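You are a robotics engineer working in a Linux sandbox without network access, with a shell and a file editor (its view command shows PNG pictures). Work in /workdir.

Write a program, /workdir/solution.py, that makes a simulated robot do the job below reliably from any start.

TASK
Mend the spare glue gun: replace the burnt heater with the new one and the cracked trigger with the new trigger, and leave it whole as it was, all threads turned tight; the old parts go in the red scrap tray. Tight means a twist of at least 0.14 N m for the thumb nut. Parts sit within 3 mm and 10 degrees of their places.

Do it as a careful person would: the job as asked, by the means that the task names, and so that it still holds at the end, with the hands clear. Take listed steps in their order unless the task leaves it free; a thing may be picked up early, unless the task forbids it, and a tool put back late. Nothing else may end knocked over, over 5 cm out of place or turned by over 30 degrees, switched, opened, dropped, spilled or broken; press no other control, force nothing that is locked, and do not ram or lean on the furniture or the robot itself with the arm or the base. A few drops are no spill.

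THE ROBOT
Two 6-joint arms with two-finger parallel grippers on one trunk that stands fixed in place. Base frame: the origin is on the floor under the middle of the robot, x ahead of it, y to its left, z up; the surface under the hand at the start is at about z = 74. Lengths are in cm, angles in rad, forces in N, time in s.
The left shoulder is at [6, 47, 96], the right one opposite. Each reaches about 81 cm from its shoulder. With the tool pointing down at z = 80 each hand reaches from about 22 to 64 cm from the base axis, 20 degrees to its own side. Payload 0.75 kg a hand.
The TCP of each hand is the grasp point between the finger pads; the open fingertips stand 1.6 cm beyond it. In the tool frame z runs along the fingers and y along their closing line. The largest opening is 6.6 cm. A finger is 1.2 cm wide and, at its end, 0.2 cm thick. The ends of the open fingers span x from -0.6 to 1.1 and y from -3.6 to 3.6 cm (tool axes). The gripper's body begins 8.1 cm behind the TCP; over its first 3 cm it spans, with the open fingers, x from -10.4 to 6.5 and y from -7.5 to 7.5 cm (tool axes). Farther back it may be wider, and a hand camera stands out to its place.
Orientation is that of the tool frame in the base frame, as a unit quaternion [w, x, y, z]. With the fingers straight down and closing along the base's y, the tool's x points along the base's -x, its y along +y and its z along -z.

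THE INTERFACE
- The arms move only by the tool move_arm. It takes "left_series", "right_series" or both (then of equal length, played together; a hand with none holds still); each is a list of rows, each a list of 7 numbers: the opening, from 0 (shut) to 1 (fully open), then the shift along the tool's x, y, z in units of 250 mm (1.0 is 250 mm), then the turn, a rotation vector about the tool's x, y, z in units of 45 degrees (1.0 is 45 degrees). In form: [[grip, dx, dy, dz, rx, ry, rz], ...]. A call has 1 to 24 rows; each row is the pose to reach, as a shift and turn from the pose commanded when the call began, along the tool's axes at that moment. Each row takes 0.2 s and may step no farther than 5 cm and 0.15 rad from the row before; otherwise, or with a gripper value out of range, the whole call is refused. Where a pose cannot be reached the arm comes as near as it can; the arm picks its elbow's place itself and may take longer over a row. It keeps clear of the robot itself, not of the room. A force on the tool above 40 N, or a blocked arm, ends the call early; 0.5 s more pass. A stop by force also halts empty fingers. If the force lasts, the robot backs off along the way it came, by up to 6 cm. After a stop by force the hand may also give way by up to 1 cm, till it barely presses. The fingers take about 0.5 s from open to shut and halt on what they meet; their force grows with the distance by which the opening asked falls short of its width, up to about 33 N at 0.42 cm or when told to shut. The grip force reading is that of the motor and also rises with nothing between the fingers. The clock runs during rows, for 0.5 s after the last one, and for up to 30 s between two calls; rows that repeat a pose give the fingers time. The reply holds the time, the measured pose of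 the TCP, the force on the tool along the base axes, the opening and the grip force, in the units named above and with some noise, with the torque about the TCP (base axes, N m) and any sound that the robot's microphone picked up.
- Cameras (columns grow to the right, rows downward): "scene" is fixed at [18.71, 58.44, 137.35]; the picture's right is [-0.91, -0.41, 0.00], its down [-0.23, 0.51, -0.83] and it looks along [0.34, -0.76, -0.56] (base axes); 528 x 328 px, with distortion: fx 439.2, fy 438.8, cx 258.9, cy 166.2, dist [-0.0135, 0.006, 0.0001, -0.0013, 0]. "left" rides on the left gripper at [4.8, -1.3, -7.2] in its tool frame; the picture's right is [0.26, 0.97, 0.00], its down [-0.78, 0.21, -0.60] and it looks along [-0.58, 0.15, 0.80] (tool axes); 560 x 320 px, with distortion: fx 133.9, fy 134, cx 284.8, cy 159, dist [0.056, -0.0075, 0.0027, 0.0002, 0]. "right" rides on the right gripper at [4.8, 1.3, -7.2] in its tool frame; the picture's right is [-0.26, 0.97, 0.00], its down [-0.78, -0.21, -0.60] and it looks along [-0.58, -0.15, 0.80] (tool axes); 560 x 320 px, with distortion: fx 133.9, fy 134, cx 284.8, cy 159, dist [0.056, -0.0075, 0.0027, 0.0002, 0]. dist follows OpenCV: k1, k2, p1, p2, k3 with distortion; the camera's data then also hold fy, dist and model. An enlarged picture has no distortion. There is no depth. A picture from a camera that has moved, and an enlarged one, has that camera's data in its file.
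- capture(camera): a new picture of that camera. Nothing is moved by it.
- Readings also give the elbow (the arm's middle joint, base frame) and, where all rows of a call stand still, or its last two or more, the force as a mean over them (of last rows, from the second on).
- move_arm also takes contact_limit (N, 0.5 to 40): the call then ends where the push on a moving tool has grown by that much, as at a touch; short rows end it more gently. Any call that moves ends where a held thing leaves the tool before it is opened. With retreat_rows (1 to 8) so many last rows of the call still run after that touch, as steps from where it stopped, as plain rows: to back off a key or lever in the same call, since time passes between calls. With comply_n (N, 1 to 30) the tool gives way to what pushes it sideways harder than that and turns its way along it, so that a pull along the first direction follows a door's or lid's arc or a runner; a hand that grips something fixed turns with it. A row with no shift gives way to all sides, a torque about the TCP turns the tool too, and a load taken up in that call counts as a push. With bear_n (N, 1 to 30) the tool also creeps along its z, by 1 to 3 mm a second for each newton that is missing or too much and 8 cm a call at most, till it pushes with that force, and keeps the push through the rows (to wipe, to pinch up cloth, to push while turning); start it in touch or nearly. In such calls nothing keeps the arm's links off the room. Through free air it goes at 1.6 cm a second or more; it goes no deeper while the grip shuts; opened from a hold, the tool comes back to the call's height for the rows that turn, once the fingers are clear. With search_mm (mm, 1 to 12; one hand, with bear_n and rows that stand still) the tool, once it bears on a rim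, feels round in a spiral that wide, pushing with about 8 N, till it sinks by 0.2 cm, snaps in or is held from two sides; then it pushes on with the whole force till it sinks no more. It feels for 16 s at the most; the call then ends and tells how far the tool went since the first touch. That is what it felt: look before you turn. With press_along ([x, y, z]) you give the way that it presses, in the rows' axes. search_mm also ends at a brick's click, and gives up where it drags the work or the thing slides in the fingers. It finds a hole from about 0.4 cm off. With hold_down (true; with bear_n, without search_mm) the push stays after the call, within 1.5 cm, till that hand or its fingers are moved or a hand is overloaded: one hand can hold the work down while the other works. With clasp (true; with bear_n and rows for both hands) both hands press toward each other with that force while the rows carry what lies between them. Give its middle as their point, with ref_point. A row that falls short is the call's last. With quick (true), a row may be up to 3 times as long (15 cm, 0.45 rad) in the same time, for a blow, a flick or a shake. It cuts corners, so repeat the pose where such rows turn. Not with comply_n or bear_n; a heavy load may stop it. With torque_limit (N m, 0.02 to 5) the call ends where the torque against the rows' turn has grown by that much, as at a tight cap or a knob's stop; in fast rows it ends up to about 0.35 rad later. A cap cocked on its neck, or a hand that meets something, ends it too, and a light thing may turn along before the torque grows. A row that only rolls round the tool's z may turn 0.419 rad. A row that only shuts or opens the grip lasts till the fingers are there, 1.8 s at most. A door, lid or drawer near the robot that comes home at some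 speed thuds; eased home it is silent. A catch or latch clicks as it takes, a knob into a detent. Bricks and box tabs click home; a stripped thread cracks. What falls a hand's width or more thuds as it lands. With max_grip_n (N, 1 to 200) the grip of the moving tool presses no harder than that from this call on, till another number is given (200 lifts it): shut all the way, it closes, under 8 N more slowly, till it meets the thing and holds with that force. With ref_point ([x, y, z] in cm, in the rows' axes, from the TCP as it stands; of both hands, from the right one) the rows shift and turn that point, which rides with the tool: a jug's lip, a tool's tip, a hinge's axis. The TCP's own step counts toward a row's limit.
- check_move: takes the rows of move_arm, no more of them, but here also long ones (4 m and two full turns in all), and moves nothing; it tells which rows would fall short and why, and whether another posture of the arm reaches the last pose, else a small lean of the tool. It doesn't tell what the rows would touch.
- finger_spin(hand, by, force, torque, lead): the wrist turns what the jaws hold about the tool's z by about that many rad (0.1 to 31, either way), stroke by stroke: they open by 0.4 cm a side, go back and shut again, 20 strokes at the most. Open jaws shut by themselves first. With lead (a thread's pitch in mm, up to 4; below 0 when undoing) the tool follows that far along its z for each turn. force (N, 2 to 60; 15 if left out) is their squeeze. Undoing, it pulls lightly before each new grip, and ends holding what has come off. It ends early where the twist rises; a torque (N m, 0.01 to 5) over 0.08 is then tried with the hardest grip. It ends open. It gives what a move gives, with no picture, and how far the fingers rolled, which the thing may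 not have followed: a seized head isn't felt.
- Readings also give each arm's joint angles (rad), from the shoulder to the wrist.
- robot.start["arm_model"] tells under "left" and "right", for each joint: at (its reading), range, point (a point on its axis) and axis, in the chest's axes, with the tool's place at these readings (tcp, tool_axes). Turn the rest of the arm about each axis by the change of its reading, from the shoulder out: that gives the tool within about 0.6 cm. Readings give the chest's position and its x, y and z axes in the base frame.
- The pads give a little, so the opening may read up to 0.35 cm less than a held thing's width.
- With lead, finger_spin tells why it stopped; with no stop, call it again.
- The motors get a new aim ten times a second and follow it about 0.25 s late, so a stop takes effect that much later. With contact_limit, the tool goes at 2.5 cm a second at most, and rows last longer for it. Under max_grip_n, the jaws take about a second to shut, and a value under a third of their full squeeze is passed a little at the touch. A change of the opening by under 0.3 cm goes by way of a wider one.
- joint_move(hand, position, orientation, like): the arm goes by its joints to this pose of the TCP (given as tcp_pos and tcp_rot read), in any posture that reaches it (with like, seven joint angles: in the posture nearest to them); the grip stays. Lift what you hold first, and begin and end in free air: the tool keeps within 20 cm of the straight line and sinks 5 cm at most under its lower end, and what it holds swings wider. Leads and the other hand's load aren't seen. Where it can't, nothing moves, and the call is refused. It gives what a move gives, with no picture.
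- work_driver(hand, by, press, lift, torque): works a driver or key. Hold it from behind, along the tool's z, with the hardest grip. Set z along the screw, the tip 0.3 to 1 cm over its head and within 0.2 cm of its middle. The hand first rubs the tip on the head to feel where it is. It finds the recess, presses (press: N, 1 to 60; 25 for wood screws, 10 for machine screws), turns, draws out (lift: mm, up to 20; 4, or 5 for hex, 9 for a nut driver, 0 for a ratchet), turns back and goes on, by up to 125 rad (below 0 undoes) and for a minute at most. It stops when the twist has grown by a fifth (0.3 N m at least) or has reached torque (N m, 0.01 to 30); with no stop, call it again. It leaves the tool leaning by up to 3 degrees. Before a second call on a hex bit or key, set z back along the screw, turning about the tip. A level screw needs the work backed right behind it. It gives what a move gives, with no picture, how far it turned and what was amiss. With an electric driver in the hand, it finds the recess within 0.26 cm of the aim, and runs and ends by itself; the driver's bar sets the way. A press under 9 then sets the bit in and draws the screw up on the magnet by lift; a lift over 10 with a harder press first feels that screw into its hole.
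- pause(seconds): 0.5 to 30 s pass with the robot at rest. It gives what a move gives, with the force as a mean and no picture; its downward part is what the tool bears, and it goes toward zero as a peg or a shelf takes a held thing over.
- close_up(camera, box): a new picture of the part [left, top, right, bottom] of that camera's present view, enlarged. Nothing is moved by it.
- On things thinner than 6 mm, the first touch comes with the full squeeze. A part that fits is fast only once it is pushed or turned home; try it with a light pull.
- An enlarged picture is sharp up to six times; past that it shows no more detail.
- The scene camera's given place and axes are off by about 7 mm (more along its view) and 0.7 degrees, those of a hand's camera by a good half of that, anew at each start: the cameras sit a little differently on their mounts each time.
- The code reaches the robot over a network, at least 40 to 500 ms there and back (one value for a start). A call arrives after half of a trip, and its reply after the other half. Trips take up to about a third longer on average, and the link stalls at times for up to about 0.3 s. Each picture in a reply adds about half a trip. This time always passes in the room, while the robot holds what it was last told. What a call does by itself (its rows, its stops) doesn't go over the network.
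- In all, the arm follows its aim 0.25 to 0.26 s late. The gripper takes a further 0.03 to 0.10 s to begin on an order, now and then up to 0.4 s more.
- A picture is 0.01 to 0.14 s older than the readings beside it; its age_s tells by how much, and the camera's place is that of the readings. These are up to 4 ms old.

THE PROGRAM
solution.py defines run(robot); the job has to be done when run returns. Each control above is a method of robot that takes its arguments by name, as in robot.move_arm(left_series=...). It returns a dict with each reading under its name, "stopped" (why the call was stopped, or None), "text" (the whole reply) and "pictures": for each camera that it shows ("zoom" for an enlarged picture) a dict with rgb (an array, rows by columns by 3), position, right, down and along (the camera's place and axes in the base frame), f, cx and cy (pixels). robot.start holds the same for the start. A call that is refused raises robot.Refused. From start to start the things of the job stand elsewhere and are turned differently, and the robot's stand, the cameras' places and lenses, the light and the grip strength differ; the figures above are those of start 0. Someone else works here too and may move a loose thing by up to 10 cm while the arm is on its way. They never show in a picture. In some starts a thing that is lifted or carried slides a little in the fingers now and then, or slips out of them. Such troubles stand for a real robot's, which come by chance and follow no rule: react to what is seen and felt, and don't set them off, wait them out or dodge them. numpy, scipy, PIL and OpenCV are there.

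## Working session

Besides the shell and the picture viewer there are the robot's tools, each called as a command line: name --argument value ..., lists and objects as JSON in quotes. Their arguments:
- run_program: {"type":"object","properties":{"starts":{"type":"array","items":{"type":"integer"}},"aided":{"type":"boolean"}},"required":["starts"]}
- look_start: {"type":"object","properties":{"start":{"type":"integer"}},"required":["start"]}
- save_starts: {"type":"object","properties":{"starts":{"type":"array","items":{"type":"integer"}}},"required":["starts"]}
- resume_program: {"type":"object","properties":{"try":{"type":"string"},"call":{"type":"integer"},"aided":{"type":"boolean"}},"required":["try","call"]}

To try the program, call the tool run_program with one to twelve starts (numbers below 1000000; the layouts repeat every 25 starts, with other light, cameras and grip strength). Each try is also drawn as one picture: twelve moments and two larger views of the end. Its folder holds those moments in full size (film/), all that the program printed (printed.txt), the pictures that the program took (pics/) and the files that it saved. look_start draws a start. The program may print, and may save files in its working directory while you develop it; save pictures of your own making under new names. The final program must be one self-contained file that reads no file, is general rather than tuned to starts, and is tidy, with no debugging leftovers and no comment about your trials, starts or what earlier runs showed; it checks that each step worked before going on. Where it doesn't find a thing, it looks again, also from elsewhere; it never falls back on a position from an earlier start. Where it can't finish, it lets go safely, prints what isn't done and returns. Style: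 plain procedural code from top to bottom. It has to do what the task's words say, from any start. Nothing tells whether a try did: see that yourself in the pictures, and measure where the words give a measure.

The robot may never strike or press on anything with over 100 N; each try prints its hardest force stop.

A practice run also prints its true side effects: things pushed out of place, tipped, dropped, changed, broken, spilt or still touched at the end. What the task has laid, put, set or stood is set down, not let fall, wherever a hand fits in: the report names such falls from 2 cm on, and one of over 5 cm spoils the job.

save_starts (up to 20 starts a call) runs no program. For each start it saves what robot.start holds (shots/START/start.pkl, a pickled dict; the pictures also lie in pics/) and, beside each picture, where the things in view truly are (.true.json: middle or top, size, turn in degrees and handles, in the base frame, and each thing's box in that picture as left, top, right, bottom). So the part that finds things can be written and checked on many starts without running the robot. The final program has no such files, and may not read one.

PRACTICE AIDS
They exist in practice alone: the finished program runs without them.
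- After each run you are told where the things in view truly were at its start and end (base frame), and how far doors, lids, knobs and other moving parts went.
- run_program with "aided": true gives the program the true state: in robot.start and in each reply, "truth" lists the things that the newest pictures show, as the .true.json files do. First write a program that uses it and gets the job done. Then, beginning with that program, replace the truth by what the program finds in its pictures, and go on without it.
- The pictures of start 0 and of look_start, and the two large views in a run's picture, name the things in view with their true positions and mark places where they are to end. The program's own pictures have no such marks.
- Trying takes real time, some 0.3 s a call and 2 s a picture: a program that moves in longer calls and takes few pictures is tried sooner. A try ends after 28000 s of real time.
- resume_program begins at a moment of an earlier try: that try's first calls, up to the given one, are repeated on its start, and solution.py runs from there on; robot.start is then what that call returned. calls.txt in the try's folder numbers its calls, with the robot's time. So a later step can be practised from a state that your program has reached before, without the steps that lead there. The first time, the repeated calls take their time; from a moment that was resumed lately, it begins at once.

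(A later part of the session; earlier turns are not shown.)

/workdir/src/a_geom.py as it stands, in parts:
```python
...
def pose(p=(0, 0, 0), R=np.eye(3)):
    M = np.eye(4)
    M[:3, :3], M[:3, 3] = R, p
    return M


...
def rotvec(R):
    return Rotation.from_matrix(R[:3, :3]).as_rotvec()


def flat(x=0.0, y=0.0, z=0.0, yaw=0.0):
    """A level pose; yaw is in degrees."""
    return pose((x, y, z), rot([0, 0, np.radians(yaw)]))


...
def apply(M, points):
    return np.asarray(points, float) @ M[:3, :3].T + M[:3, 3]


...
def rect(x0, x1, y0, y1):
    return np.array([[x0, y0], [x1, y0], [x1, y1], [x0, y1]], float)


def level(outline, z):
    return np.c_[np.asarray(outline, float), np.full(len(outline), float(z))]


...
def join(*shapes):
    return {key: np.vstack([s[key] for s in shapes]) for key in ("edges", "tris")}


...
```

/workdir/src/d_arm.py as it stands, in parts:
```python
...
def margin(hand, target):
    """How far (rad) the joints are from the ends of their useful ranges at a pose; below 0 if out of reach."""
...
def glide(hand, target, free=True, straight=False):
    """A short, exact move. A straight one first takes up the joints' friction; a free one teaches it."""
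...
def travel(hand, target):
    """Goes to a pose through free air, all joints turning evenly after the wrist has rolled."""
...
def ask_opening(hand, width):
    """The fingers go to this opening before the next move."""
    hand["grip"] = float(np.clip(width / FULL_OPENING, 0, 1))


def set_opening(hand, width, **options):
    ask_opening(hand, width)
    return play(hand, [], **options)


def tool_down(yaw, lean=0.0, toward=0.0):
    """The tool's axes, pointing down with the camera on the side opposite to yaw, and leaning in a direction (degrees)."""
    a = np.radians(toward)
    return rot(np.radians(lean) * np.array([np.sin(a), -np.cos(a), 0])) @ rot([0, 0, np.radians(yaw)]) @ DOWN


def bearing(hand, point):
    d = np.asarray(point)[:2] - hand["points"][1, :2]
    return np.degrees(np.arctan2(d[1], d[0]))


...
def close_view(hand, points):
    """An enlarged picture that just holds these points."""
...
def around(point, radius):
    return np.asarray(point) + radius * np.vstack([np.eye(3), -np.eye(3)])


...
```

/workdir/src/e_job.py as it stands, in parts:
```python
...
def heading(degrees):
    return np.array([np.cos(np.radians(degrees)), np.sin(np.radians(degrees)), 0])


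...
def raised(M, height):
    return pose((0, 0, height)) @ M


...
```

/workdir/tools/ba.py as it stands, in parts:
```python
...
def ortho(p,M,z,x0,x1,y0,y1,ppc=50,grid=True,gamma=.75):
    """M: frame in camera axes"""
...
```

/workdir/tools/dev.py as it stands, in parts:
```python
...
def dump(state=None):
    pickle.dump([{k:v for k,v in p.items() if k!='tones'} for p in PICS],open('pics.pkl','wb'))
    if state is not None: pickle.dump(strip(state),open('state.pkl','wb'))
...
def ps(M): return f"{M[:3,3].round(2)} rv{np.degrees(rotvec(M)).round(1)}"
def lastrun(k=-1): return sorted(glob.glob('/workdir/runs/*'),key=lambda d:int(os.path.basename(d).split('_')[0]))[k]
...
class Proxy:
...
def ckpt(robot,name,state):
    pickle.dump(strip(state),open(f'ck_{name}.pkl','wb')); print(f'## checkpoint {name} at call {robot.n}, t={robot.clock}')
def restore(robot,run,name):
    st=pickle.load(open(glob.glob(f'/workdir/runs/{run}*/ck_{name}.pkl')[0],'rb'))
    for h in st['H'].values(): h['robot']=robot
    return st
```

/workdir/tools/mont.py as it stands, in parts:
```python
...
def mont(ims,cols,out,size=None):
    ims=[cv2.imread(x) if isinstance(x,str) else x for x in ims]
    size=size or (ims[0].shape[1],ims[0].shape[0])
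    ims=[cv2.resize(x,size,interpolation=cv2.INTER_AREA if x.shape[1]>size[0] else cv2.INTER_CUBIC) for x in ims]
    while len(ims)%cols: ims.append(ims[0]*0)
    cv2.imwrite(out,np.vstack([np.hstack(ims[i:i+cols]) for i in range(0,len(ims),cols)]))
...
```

View /workdir/view/a.png

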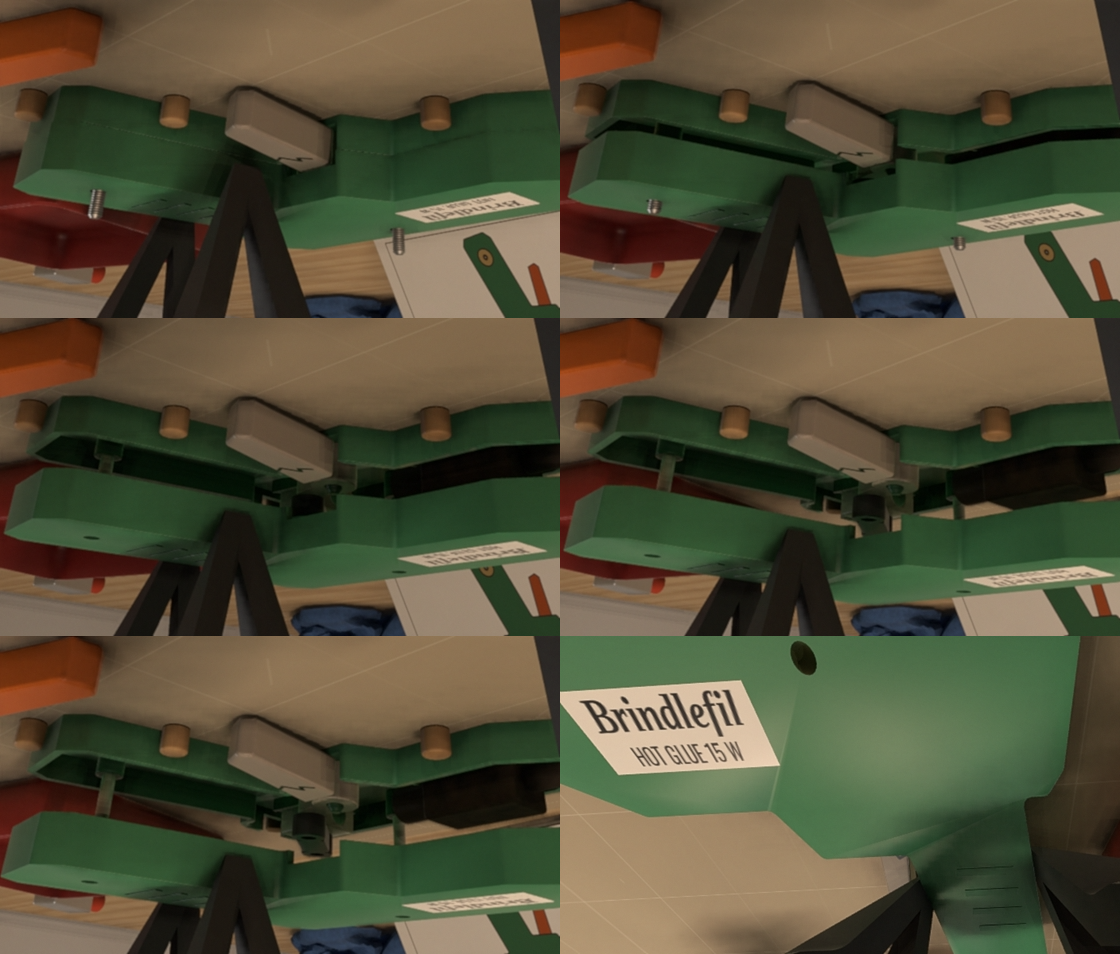

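```bash
cd /workdir && cat > solution.py <<'E'
exec(open('/workdir/tools/dev.py').read())
def tr(r,names=('glue gun body','glue gun cover','burnt heater','cracked trigger')):
    return ' '.join(f"{t['name'][-6:]}{t['centre']}/{t['yaw']}/{t['tilt']}" for t in r.get('truth',[]) if t['name'] in names and 'centre' in t)
def run(robot):
    robot=Proxy(robot,153)
    job=restore(robot,'015_start0','parked0'); H=job['H']; L,R=H['left'],H['right']; job['hands']=[L,R]
    for h in (L,R): h['lead']=LEAD.copy(); h['way']=np.zeros(6)
    try:
        G=job['gun']; T=G@pose((4.4,-.5,2.2+TIP),tool_down(101.5))
        if margin(R,T)<margin(R,T@flat(yaw=180)): T=T@flat(yaw=180)
        ask_opening(R,5.6); travel(R,raised(T,5)); 
        def err(U): return ((R['at'][:3,3]-U[:3,3])*10).round(1), np.degrees(rotvec(R['at']@inv(U))).round(1)
        for z in (3.5,2.5,1.5): glide(R,raised(T,z)); print(z,err(raised(T,z)))
        p=close_view(R,apply(G,level(OUTLINE,2))); G2,sc=fit([p],join(COVER,SHELL),G,(.3,.3,.1,.3,.3,.5),.4,0); print(ps(G),ps(G2),sc)
        T=G2@inv(G)@T; G=G2; job['gun']=G
        for z in (.7,0): glide(R,raised(T,z)); print(z,err(raised(T,z)))
        set_opening(R,0,max_grip_n=15); print('cover',R['opening'],err(T))
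        T=R['at']
        for z in (.3,.7,1.2,1.8,2.5,3.2):
            glide(R,raised(T,z),False,True); print(z,err(raised(T,z)))
        close_view(R,apply(G,level(OUTLINE,2))); print(tr(robot.last))
        glide(R,raised(T,6)); P=pose((30.5+.4-T[0,3],6.5-.4-T[1,3],-1.3))@T; job['cover']=P@inv(T)@G
        travel(R,raised(P,7)); glide(R,raised(P,2)); glide(R,raised(P,.6)); glide(R,raised(P,-.2),False); print(err(P)); set_opening(R,5.6); glide(R,raised(P,7))
        ask_opening(R,6.64)
        ckpt(robot,'open',job)
        def views(c,boxes,plan,tag):
            az=bearing(R,c)
            for out,side,up,yaw,lean in plan:
                U=pose(c+heading(az)*out+heading(az+90)*side+(0,0,up),tool_down(az+yaw,lean,az))
                k=0
                while margin(R,U)<0 and k<12: U=pose(-heading(az))@U; k+=1
                if k==12: continue
                travel(R,U)
                for b in boxes: close_view(R,b)['tag']=tag
        whole=apply(G,level(OUTLINE,1.5)); mech=apply(G,level(rect(-1.5,5,-3,6.5),1.5)); heat=apply(G,level(rect(-9.5,1.5,3,7),1.5))
        views(apply(G,(0.5,2.5,0)),[whole,mech,heat],[(0,0,9,0,0),(0,0,9,60,0),(0,0,9,120,0),(0,0,9,-60,0),(0,0,9,-120,0),(4,0,7,0,22),(4,0,7,60,22),(4,0,7,-60,22),(4,0,8,150,25),(4,0,8,-150,25),(8,3,9,0,30),(2,0,16,0,15)],'gun')
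        print(tr(robot.last),[t['name'] for t in robot.last['truth']])
        for tag,c,r in (('trigger',(32.3+.4,-2.1-.4,76),4),('heater',(50.4+.4,-33-.4,76),5.5)):
            views(np.array(c),[around(c,r)],[(0,0,6,y,0) for y in (0,60,120,-60,-120)]+[(4,0,5,0,25),(0,0,12,0,-15),(-2,0,6,160,0)],tag)
        c=(43.3+.4,-18.9-.4,76)
        views(np.array(c),[around(c,9)],[(0,0,12,y,0) for y in (0,100,-100)],'tray')
        ckpt(robot,'seen',job)
    finally: dump()
E
```

```text
(no output)
```

resume_program --try "015_start0" --call 153 --aided true

```text
start 0: the program ran to its end; ended at 446 s after 109 calls; force stops 0; side effects: none; picture: runs/017_start0/film.png
truly, at the start (base frame, cm): new heater middle [50.4, -33.0, 76.2], turned -21.0 degrees; new trigger middle [32.3, -2.1, 76.2], turned 169.0 degrees; glue gun cover middle [43.2, -0.7, 77.3], turned -90.0 degrees; thumb nut middle [49.4, -1.5, 78.7], turned -90.0 degrees; thumb nut middle [38.8, -6.2, 78.7], turned -90.0 degrees; burnt heater middle [48.2, 4.4, 76.5], turned -90.0 degrees; cracked trigger middle [43.2, -1.6, 76.4], turned -90.0 degrees; red scrap tray top [43.3, -18.9, 75.6], turned 75.0 degrees; beige project board middle [40.5, 0.0, 75.0], turned -90.0 degrees; glue gun body middle [43.2, -0.8, 77.1], turned -90.0 degrees; red scrap tray middle [43.3, -18.9, 76.4], turned -105.0 degrees; glue gun leaflet middle [70.0, 6.9, 87.3], turned -85.0 degrees
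truly, at the end (base frame, cm): new heater middle [50.4, -33.0, 76.2], turned -21.0 degrees; new trigger middle [32.3, -2.1, 76.2], turned 169.0 degrees; stick feeder middle [48.1, -5.1, 76.5], turned -90.0 degrees; trigger link middle [47.0, -4.0, 77.4], turned -40.0 degrees; glue gun cover middle [31.0, 11.0, 76.0], turned -90.0 degrees; thumb nut middle [28.4, -9.6, 75.8], turned 37.0 degrees; thumb nut middle [32.4, -9.9, 75.8], turned -45.0 degrees; burnt heater middle [48.1, 4.3, 76.5], turned -90.0 degrees; cracked trigger middle [43.1, -1.8, 76.4], turned -89.0 degrees; red scrap tray top [43.3, -18.9, 75.6], turned 75.0 degrees; red scrap tray middle [43.3, -18.9, 76.4], turned -105.0 degrees; glue gun body middle [43.2, -0.8, 77.1], turned -90.0 degrees; beige project board middle [40.5, 0.0, 75.0], turned -90.0 degrees; glue gun leaflet middle [70.0, 6.9, 87.3], turned -85.0 degrees
3.5 (array([-0.2, -0.6, -1.4]), array([-0.1,  0.2,  0.2]))
2.5 (array([-0.5, -0. , -1. ]), array([-0.2, -0.2,  0.1]))
1.5 (array([-0.9,  0.1,  0.1]), array([-0.1, -0.1,  0.2]))
[43.58 -1.12 74.91] rv[ -0.    0.3 -89.9] [43.61 -1.27 74.99] rv[  0.1   0.  -90.8] 0.8563832131475633
0.7 (array([-0.9,  0.9, -0.7]), array([-0.1,  0.2,  0. ]))
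0 (array([-0.2, -0.1,  0.1]), array([-0.1,  0.1,  0. ]))
cover 4.24 (array([-0.4, -1.8, -4.3]), array([-0.1,  0. ,  0.2]))
0.3 (array([ 0.3, -0. , -2.1]), array([-0., -0., -0.]))
0.7 (array([-0.1, -0.3, -2.3]), array([-0., -0., -0.]))
1.2 (array([ 0.3, -0.1, -0.6]), array([-0. ,  0.1, -0. ]))
1.8 (array([ 0.2, -0.1,  1. ]), array([ 0.2, -0.1, -0. ]))
2.5 (array([-0. , -0.4, -0.6]), array([-0. , -0. , -0.1]))
3.2 (array([-0.6, -0.8, -0.4]), array([-0. ,  0.1,  0. ]))
 cover[43.1, -1.0, 80.5]/-90.0/0 heater[48.1, 4.3, 76.5]/-90.0/0 rigger[43.1, -1.8, 76.4]/-89.0/3 n body[43.2, -0.8, 77.1]/-90.0/0
(array([ 0.6, -0.2,  0.6]), array([-0.,  0.,  0.]))
## checkpoint open at call 176, t=368.9
 cover[31.0, 11.0, 76.0]/-90.0/0 heater[48.1, 4.3, 76.5]/-90.0/0 rigger[43.1, -1.8, 76.4]/-89.0/3 n body[43.2, -0.8, 77.1]/-90.0/0 ['new heater', 'new trigger', 'stick feeder', 'trigger link', 'glue gun cover', 'thumb nut', 'thumb nut', 'burnt heater', 'cracked trigger', 'red scrap tray', 'glue gun body', 'beige project board', 'glue gun leaflet', 'red scrap tray']
## checkpoint seen at call 262, t=446.0
```

```bash
cd /workdir; python3 - <<'E'
exec(open('tools/dev.py').read())
P=pickle.load(open(lastrun()+'/pics.pkl','rb'))
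g=[p for p in P if p.get('tag')=='gun']; print(len(P),len(g))
im=lambda p:(255*(p['rgb'][:,:,::-1]/255.)**.7).astype('u1')
mont([im(p) for p in g[0::3]],3,'view/a.png')
mont([im(p) for p in g[1::3]],3,'view/b.png')
mont([im(p) for p in g[2::3]],3,'view/c.png')
E
```

```text
57 36
```

View /workdir/view/b.png

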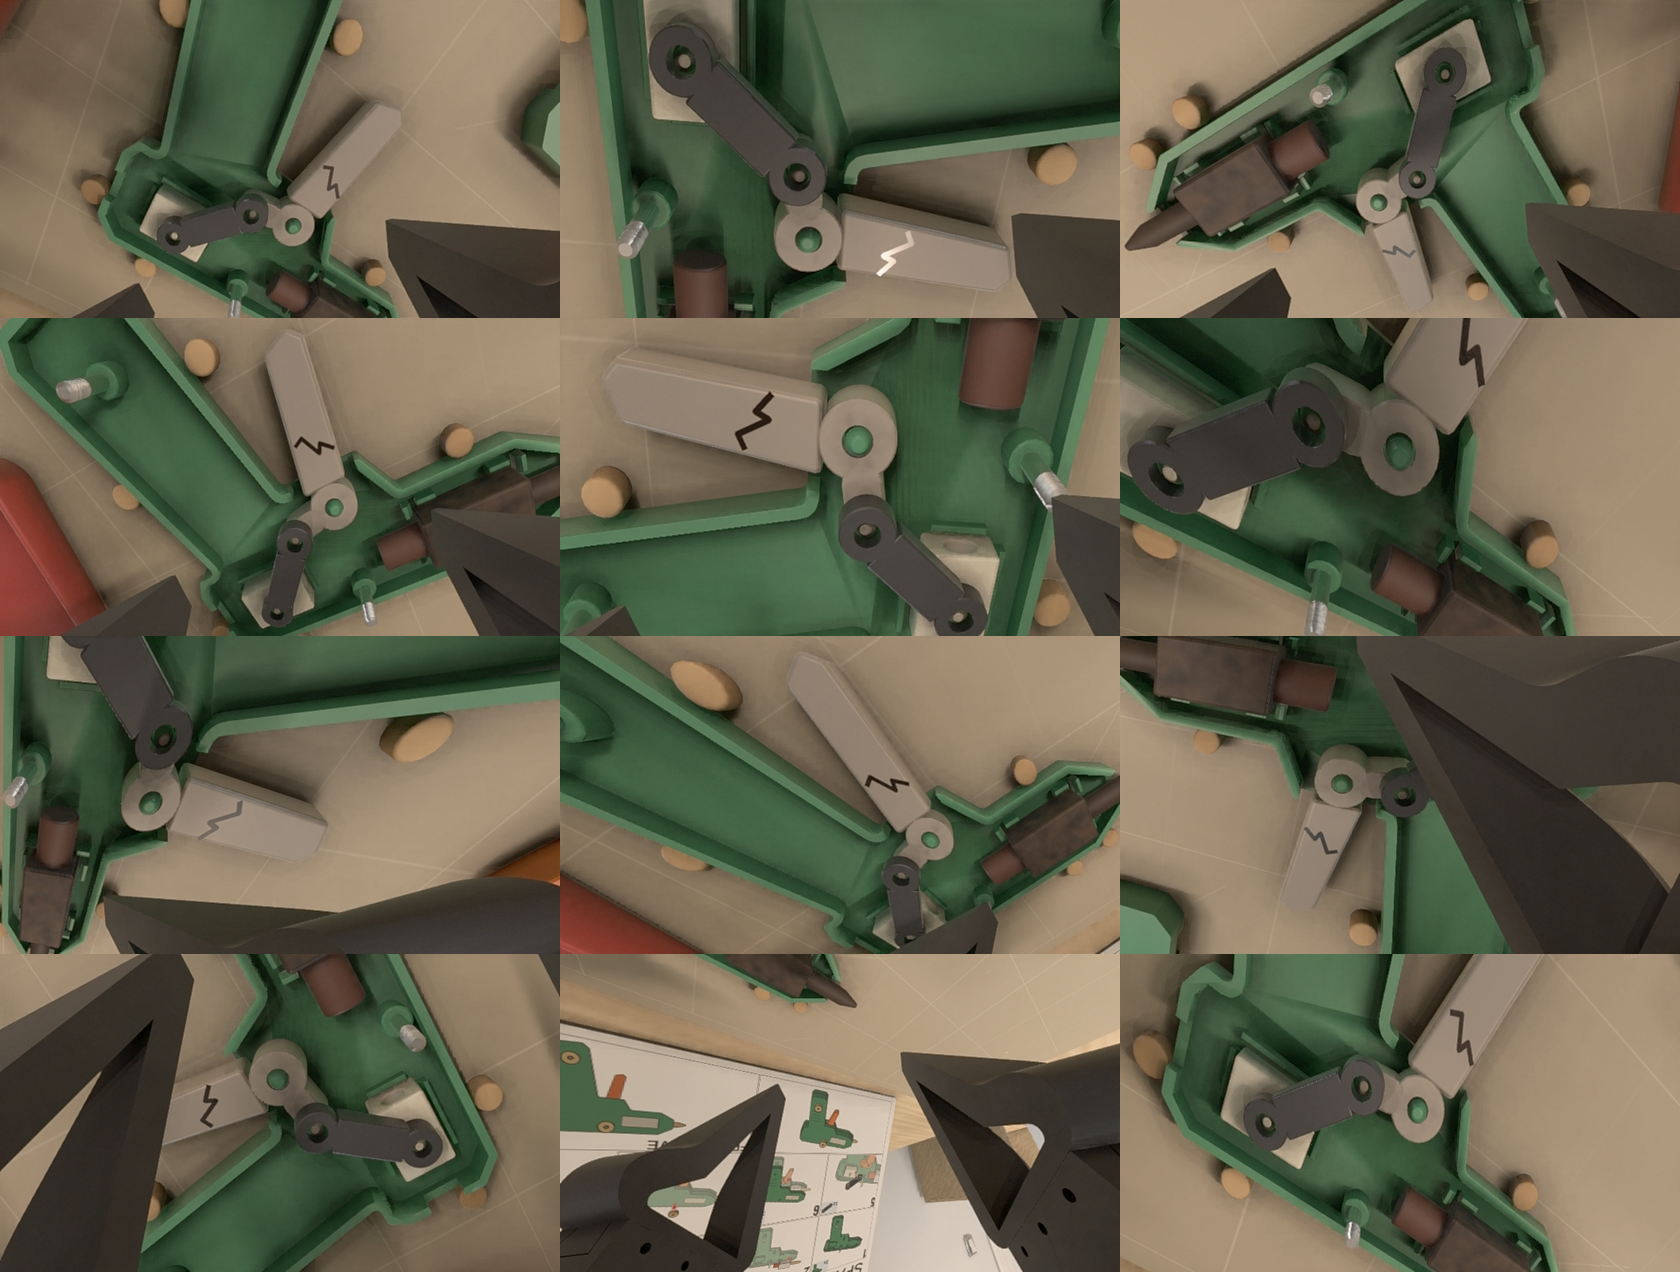

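View /workdir/view/c.png

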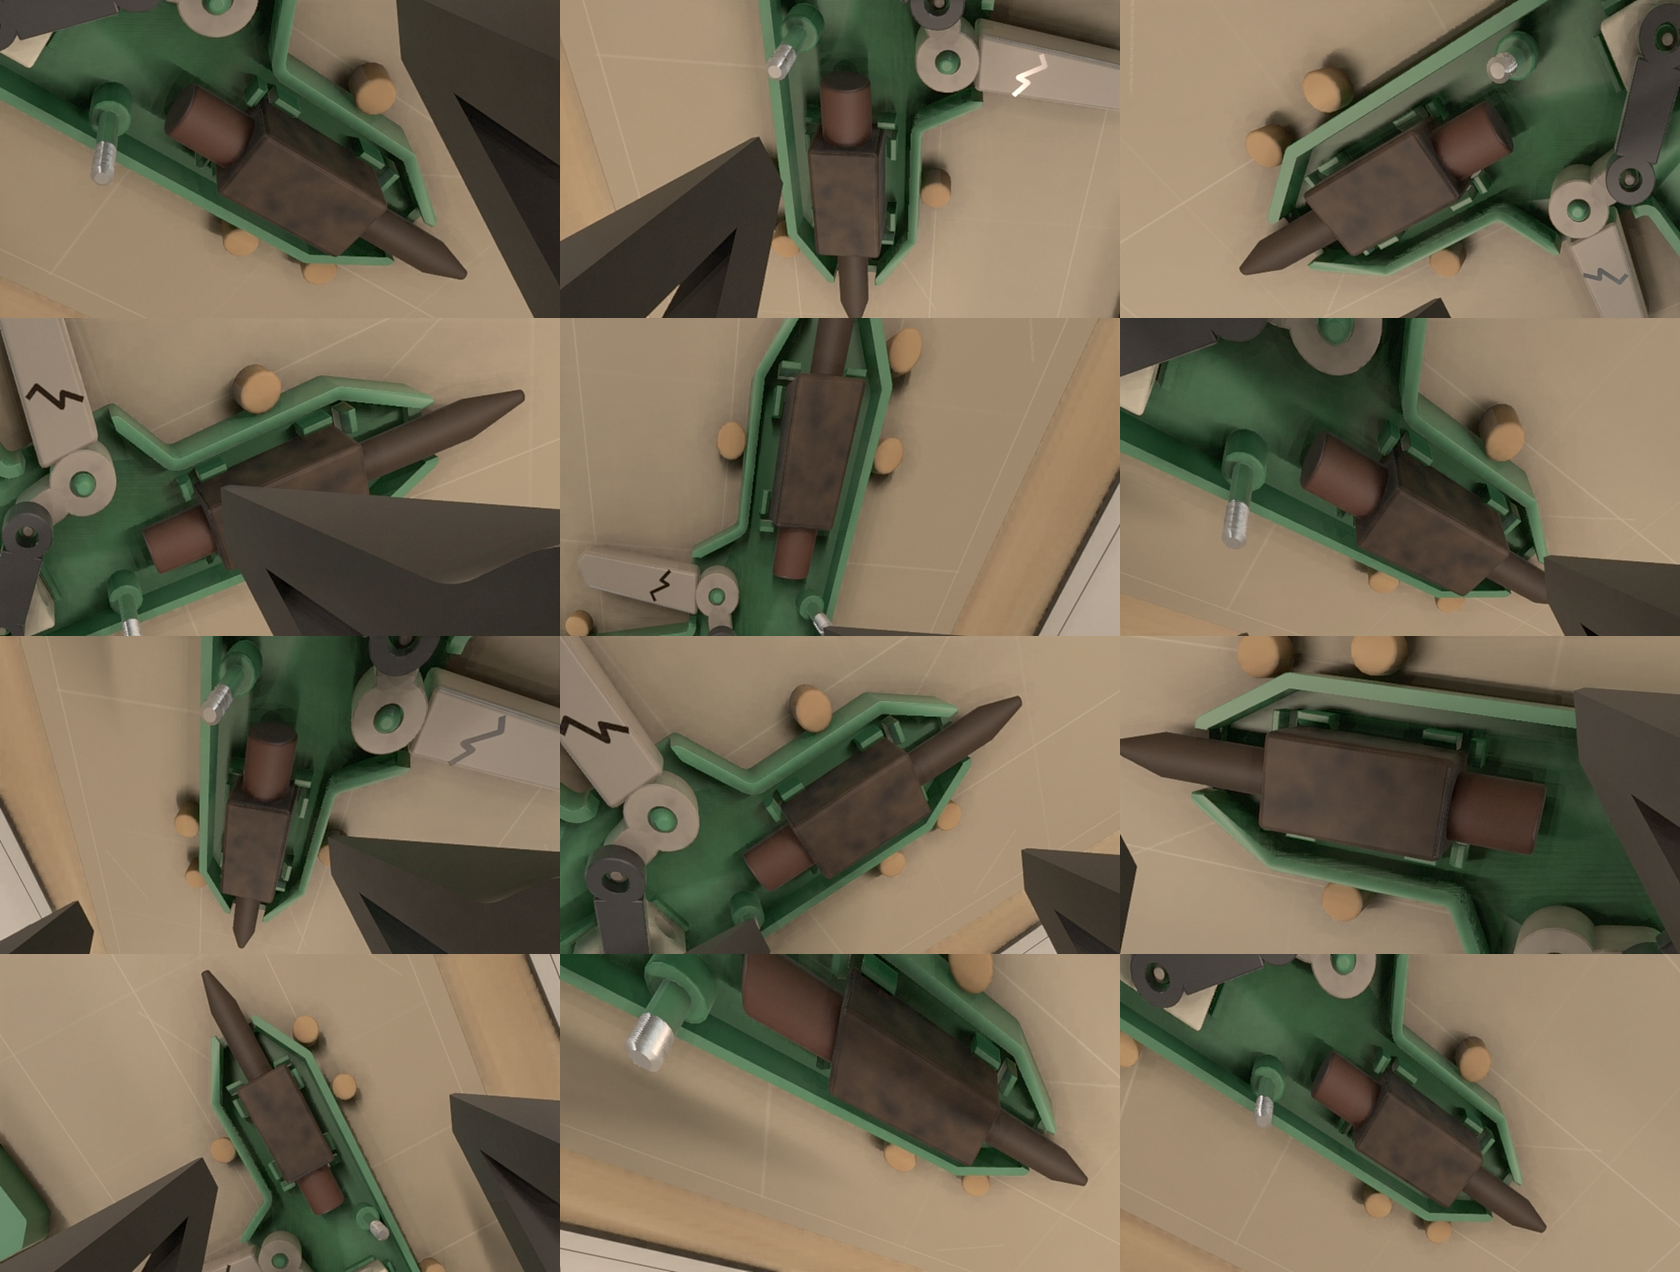

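```bash
cd /workdir && python3 - <<'E'
exec(open('tools/dev.py').read())
P=pickle.load(open(lastrun()+'/pics.pkl','rb'))
im=lambda p:(255*(p['rgb'][:,:,::-1]/255.)**.7).astype('u1')
mont([im(p) for p in P if p.get('tag') in('trigger',)][:6]+[im(p) for p in P if p.get('tag') in('heater',)][:6]+[im(p) for p in P if p.get('tag') in('tray',)],3,'view/a.png')
E
cat runs/017_start0/pics/*.true.json 2>/dev/null | head -c 600; ls runs/017_start0/pics | tail -3
```

```text
299_zoom.png
301_zoom.json
301_zoom.png
```

View /workdir/view/a.png

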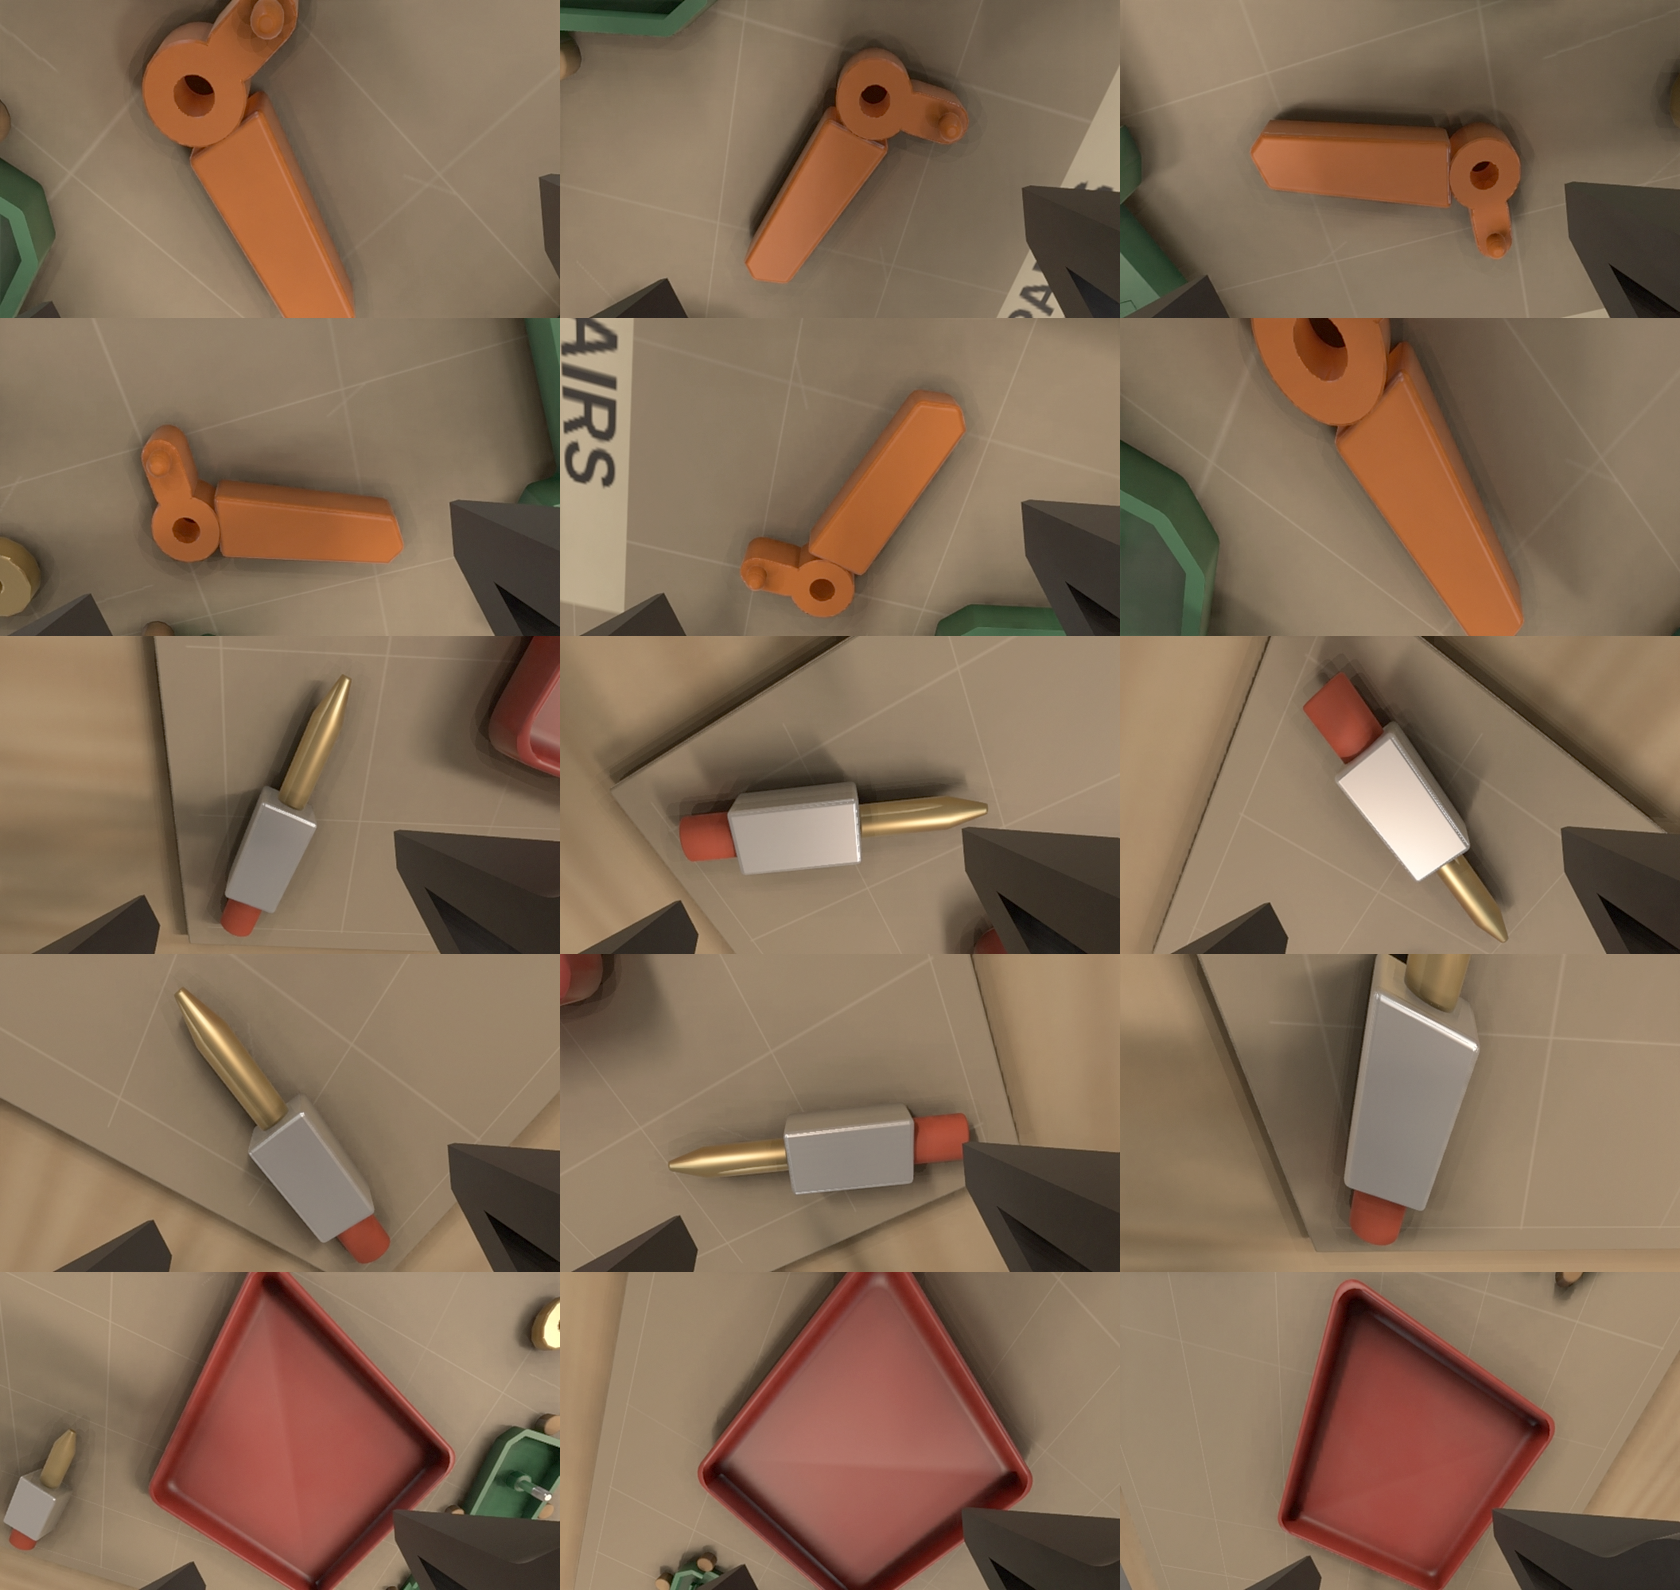

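```bash
cd /workdir && python3 - <<'E'
exec(open('tools/dev.py').read())
P=pickle.load(open('runs/017_start0/pics.pkl','rb')); job=pickle.load(open('runs/017_start0/ck_seen.pkl','rb'))
g=[p for p in P if p.get('tag')=='gun']; G=job['gun']
for k,p in enumerate(g[::3]): print(k,(inv(G)@p['pose'])[:3,3], [round(q['f']) for q in g[3*k:3*k+3]])
ims=[ortho(g[k],inv(g[k]['pose'])@G,z,-11,9,-8,8,40) for k,z in ((3,1.45),(6,1.45),(12,1.45),(33,1.45))]
mont(ims,2,'view/a.png')
E
```

```text
0 [ 4.495 -2.146 17.228] [268, 397, 765]
1 [ 6.622  2.377 17.113] [330, 649, 613]
2 [ 3.586  6.573 16.663] [328, 402, 537]
3 [-1.118 -2.899 16.47 ] [329, 412, 586]
4 [-3.89   1.684 16.908] [284, 687, 377]
5 [ 2.38  -0.961 12.27 ] [198, 401, 478]
6 [ 4.618  3.712 13.062] [280, 316, 402]
7 [-2.842 -1.24  14.021] [252, 271, 432]
8 [-0.089  7.947 16.238] [326, 479, 751]
9 [-4.149  4.982 16.992] [270, 540, 398]
10 [-2.244 -1.269 13.477] [197, 197, 389]
11 [ 3.053 -1.433 22.583] [424, 514, 629]
```

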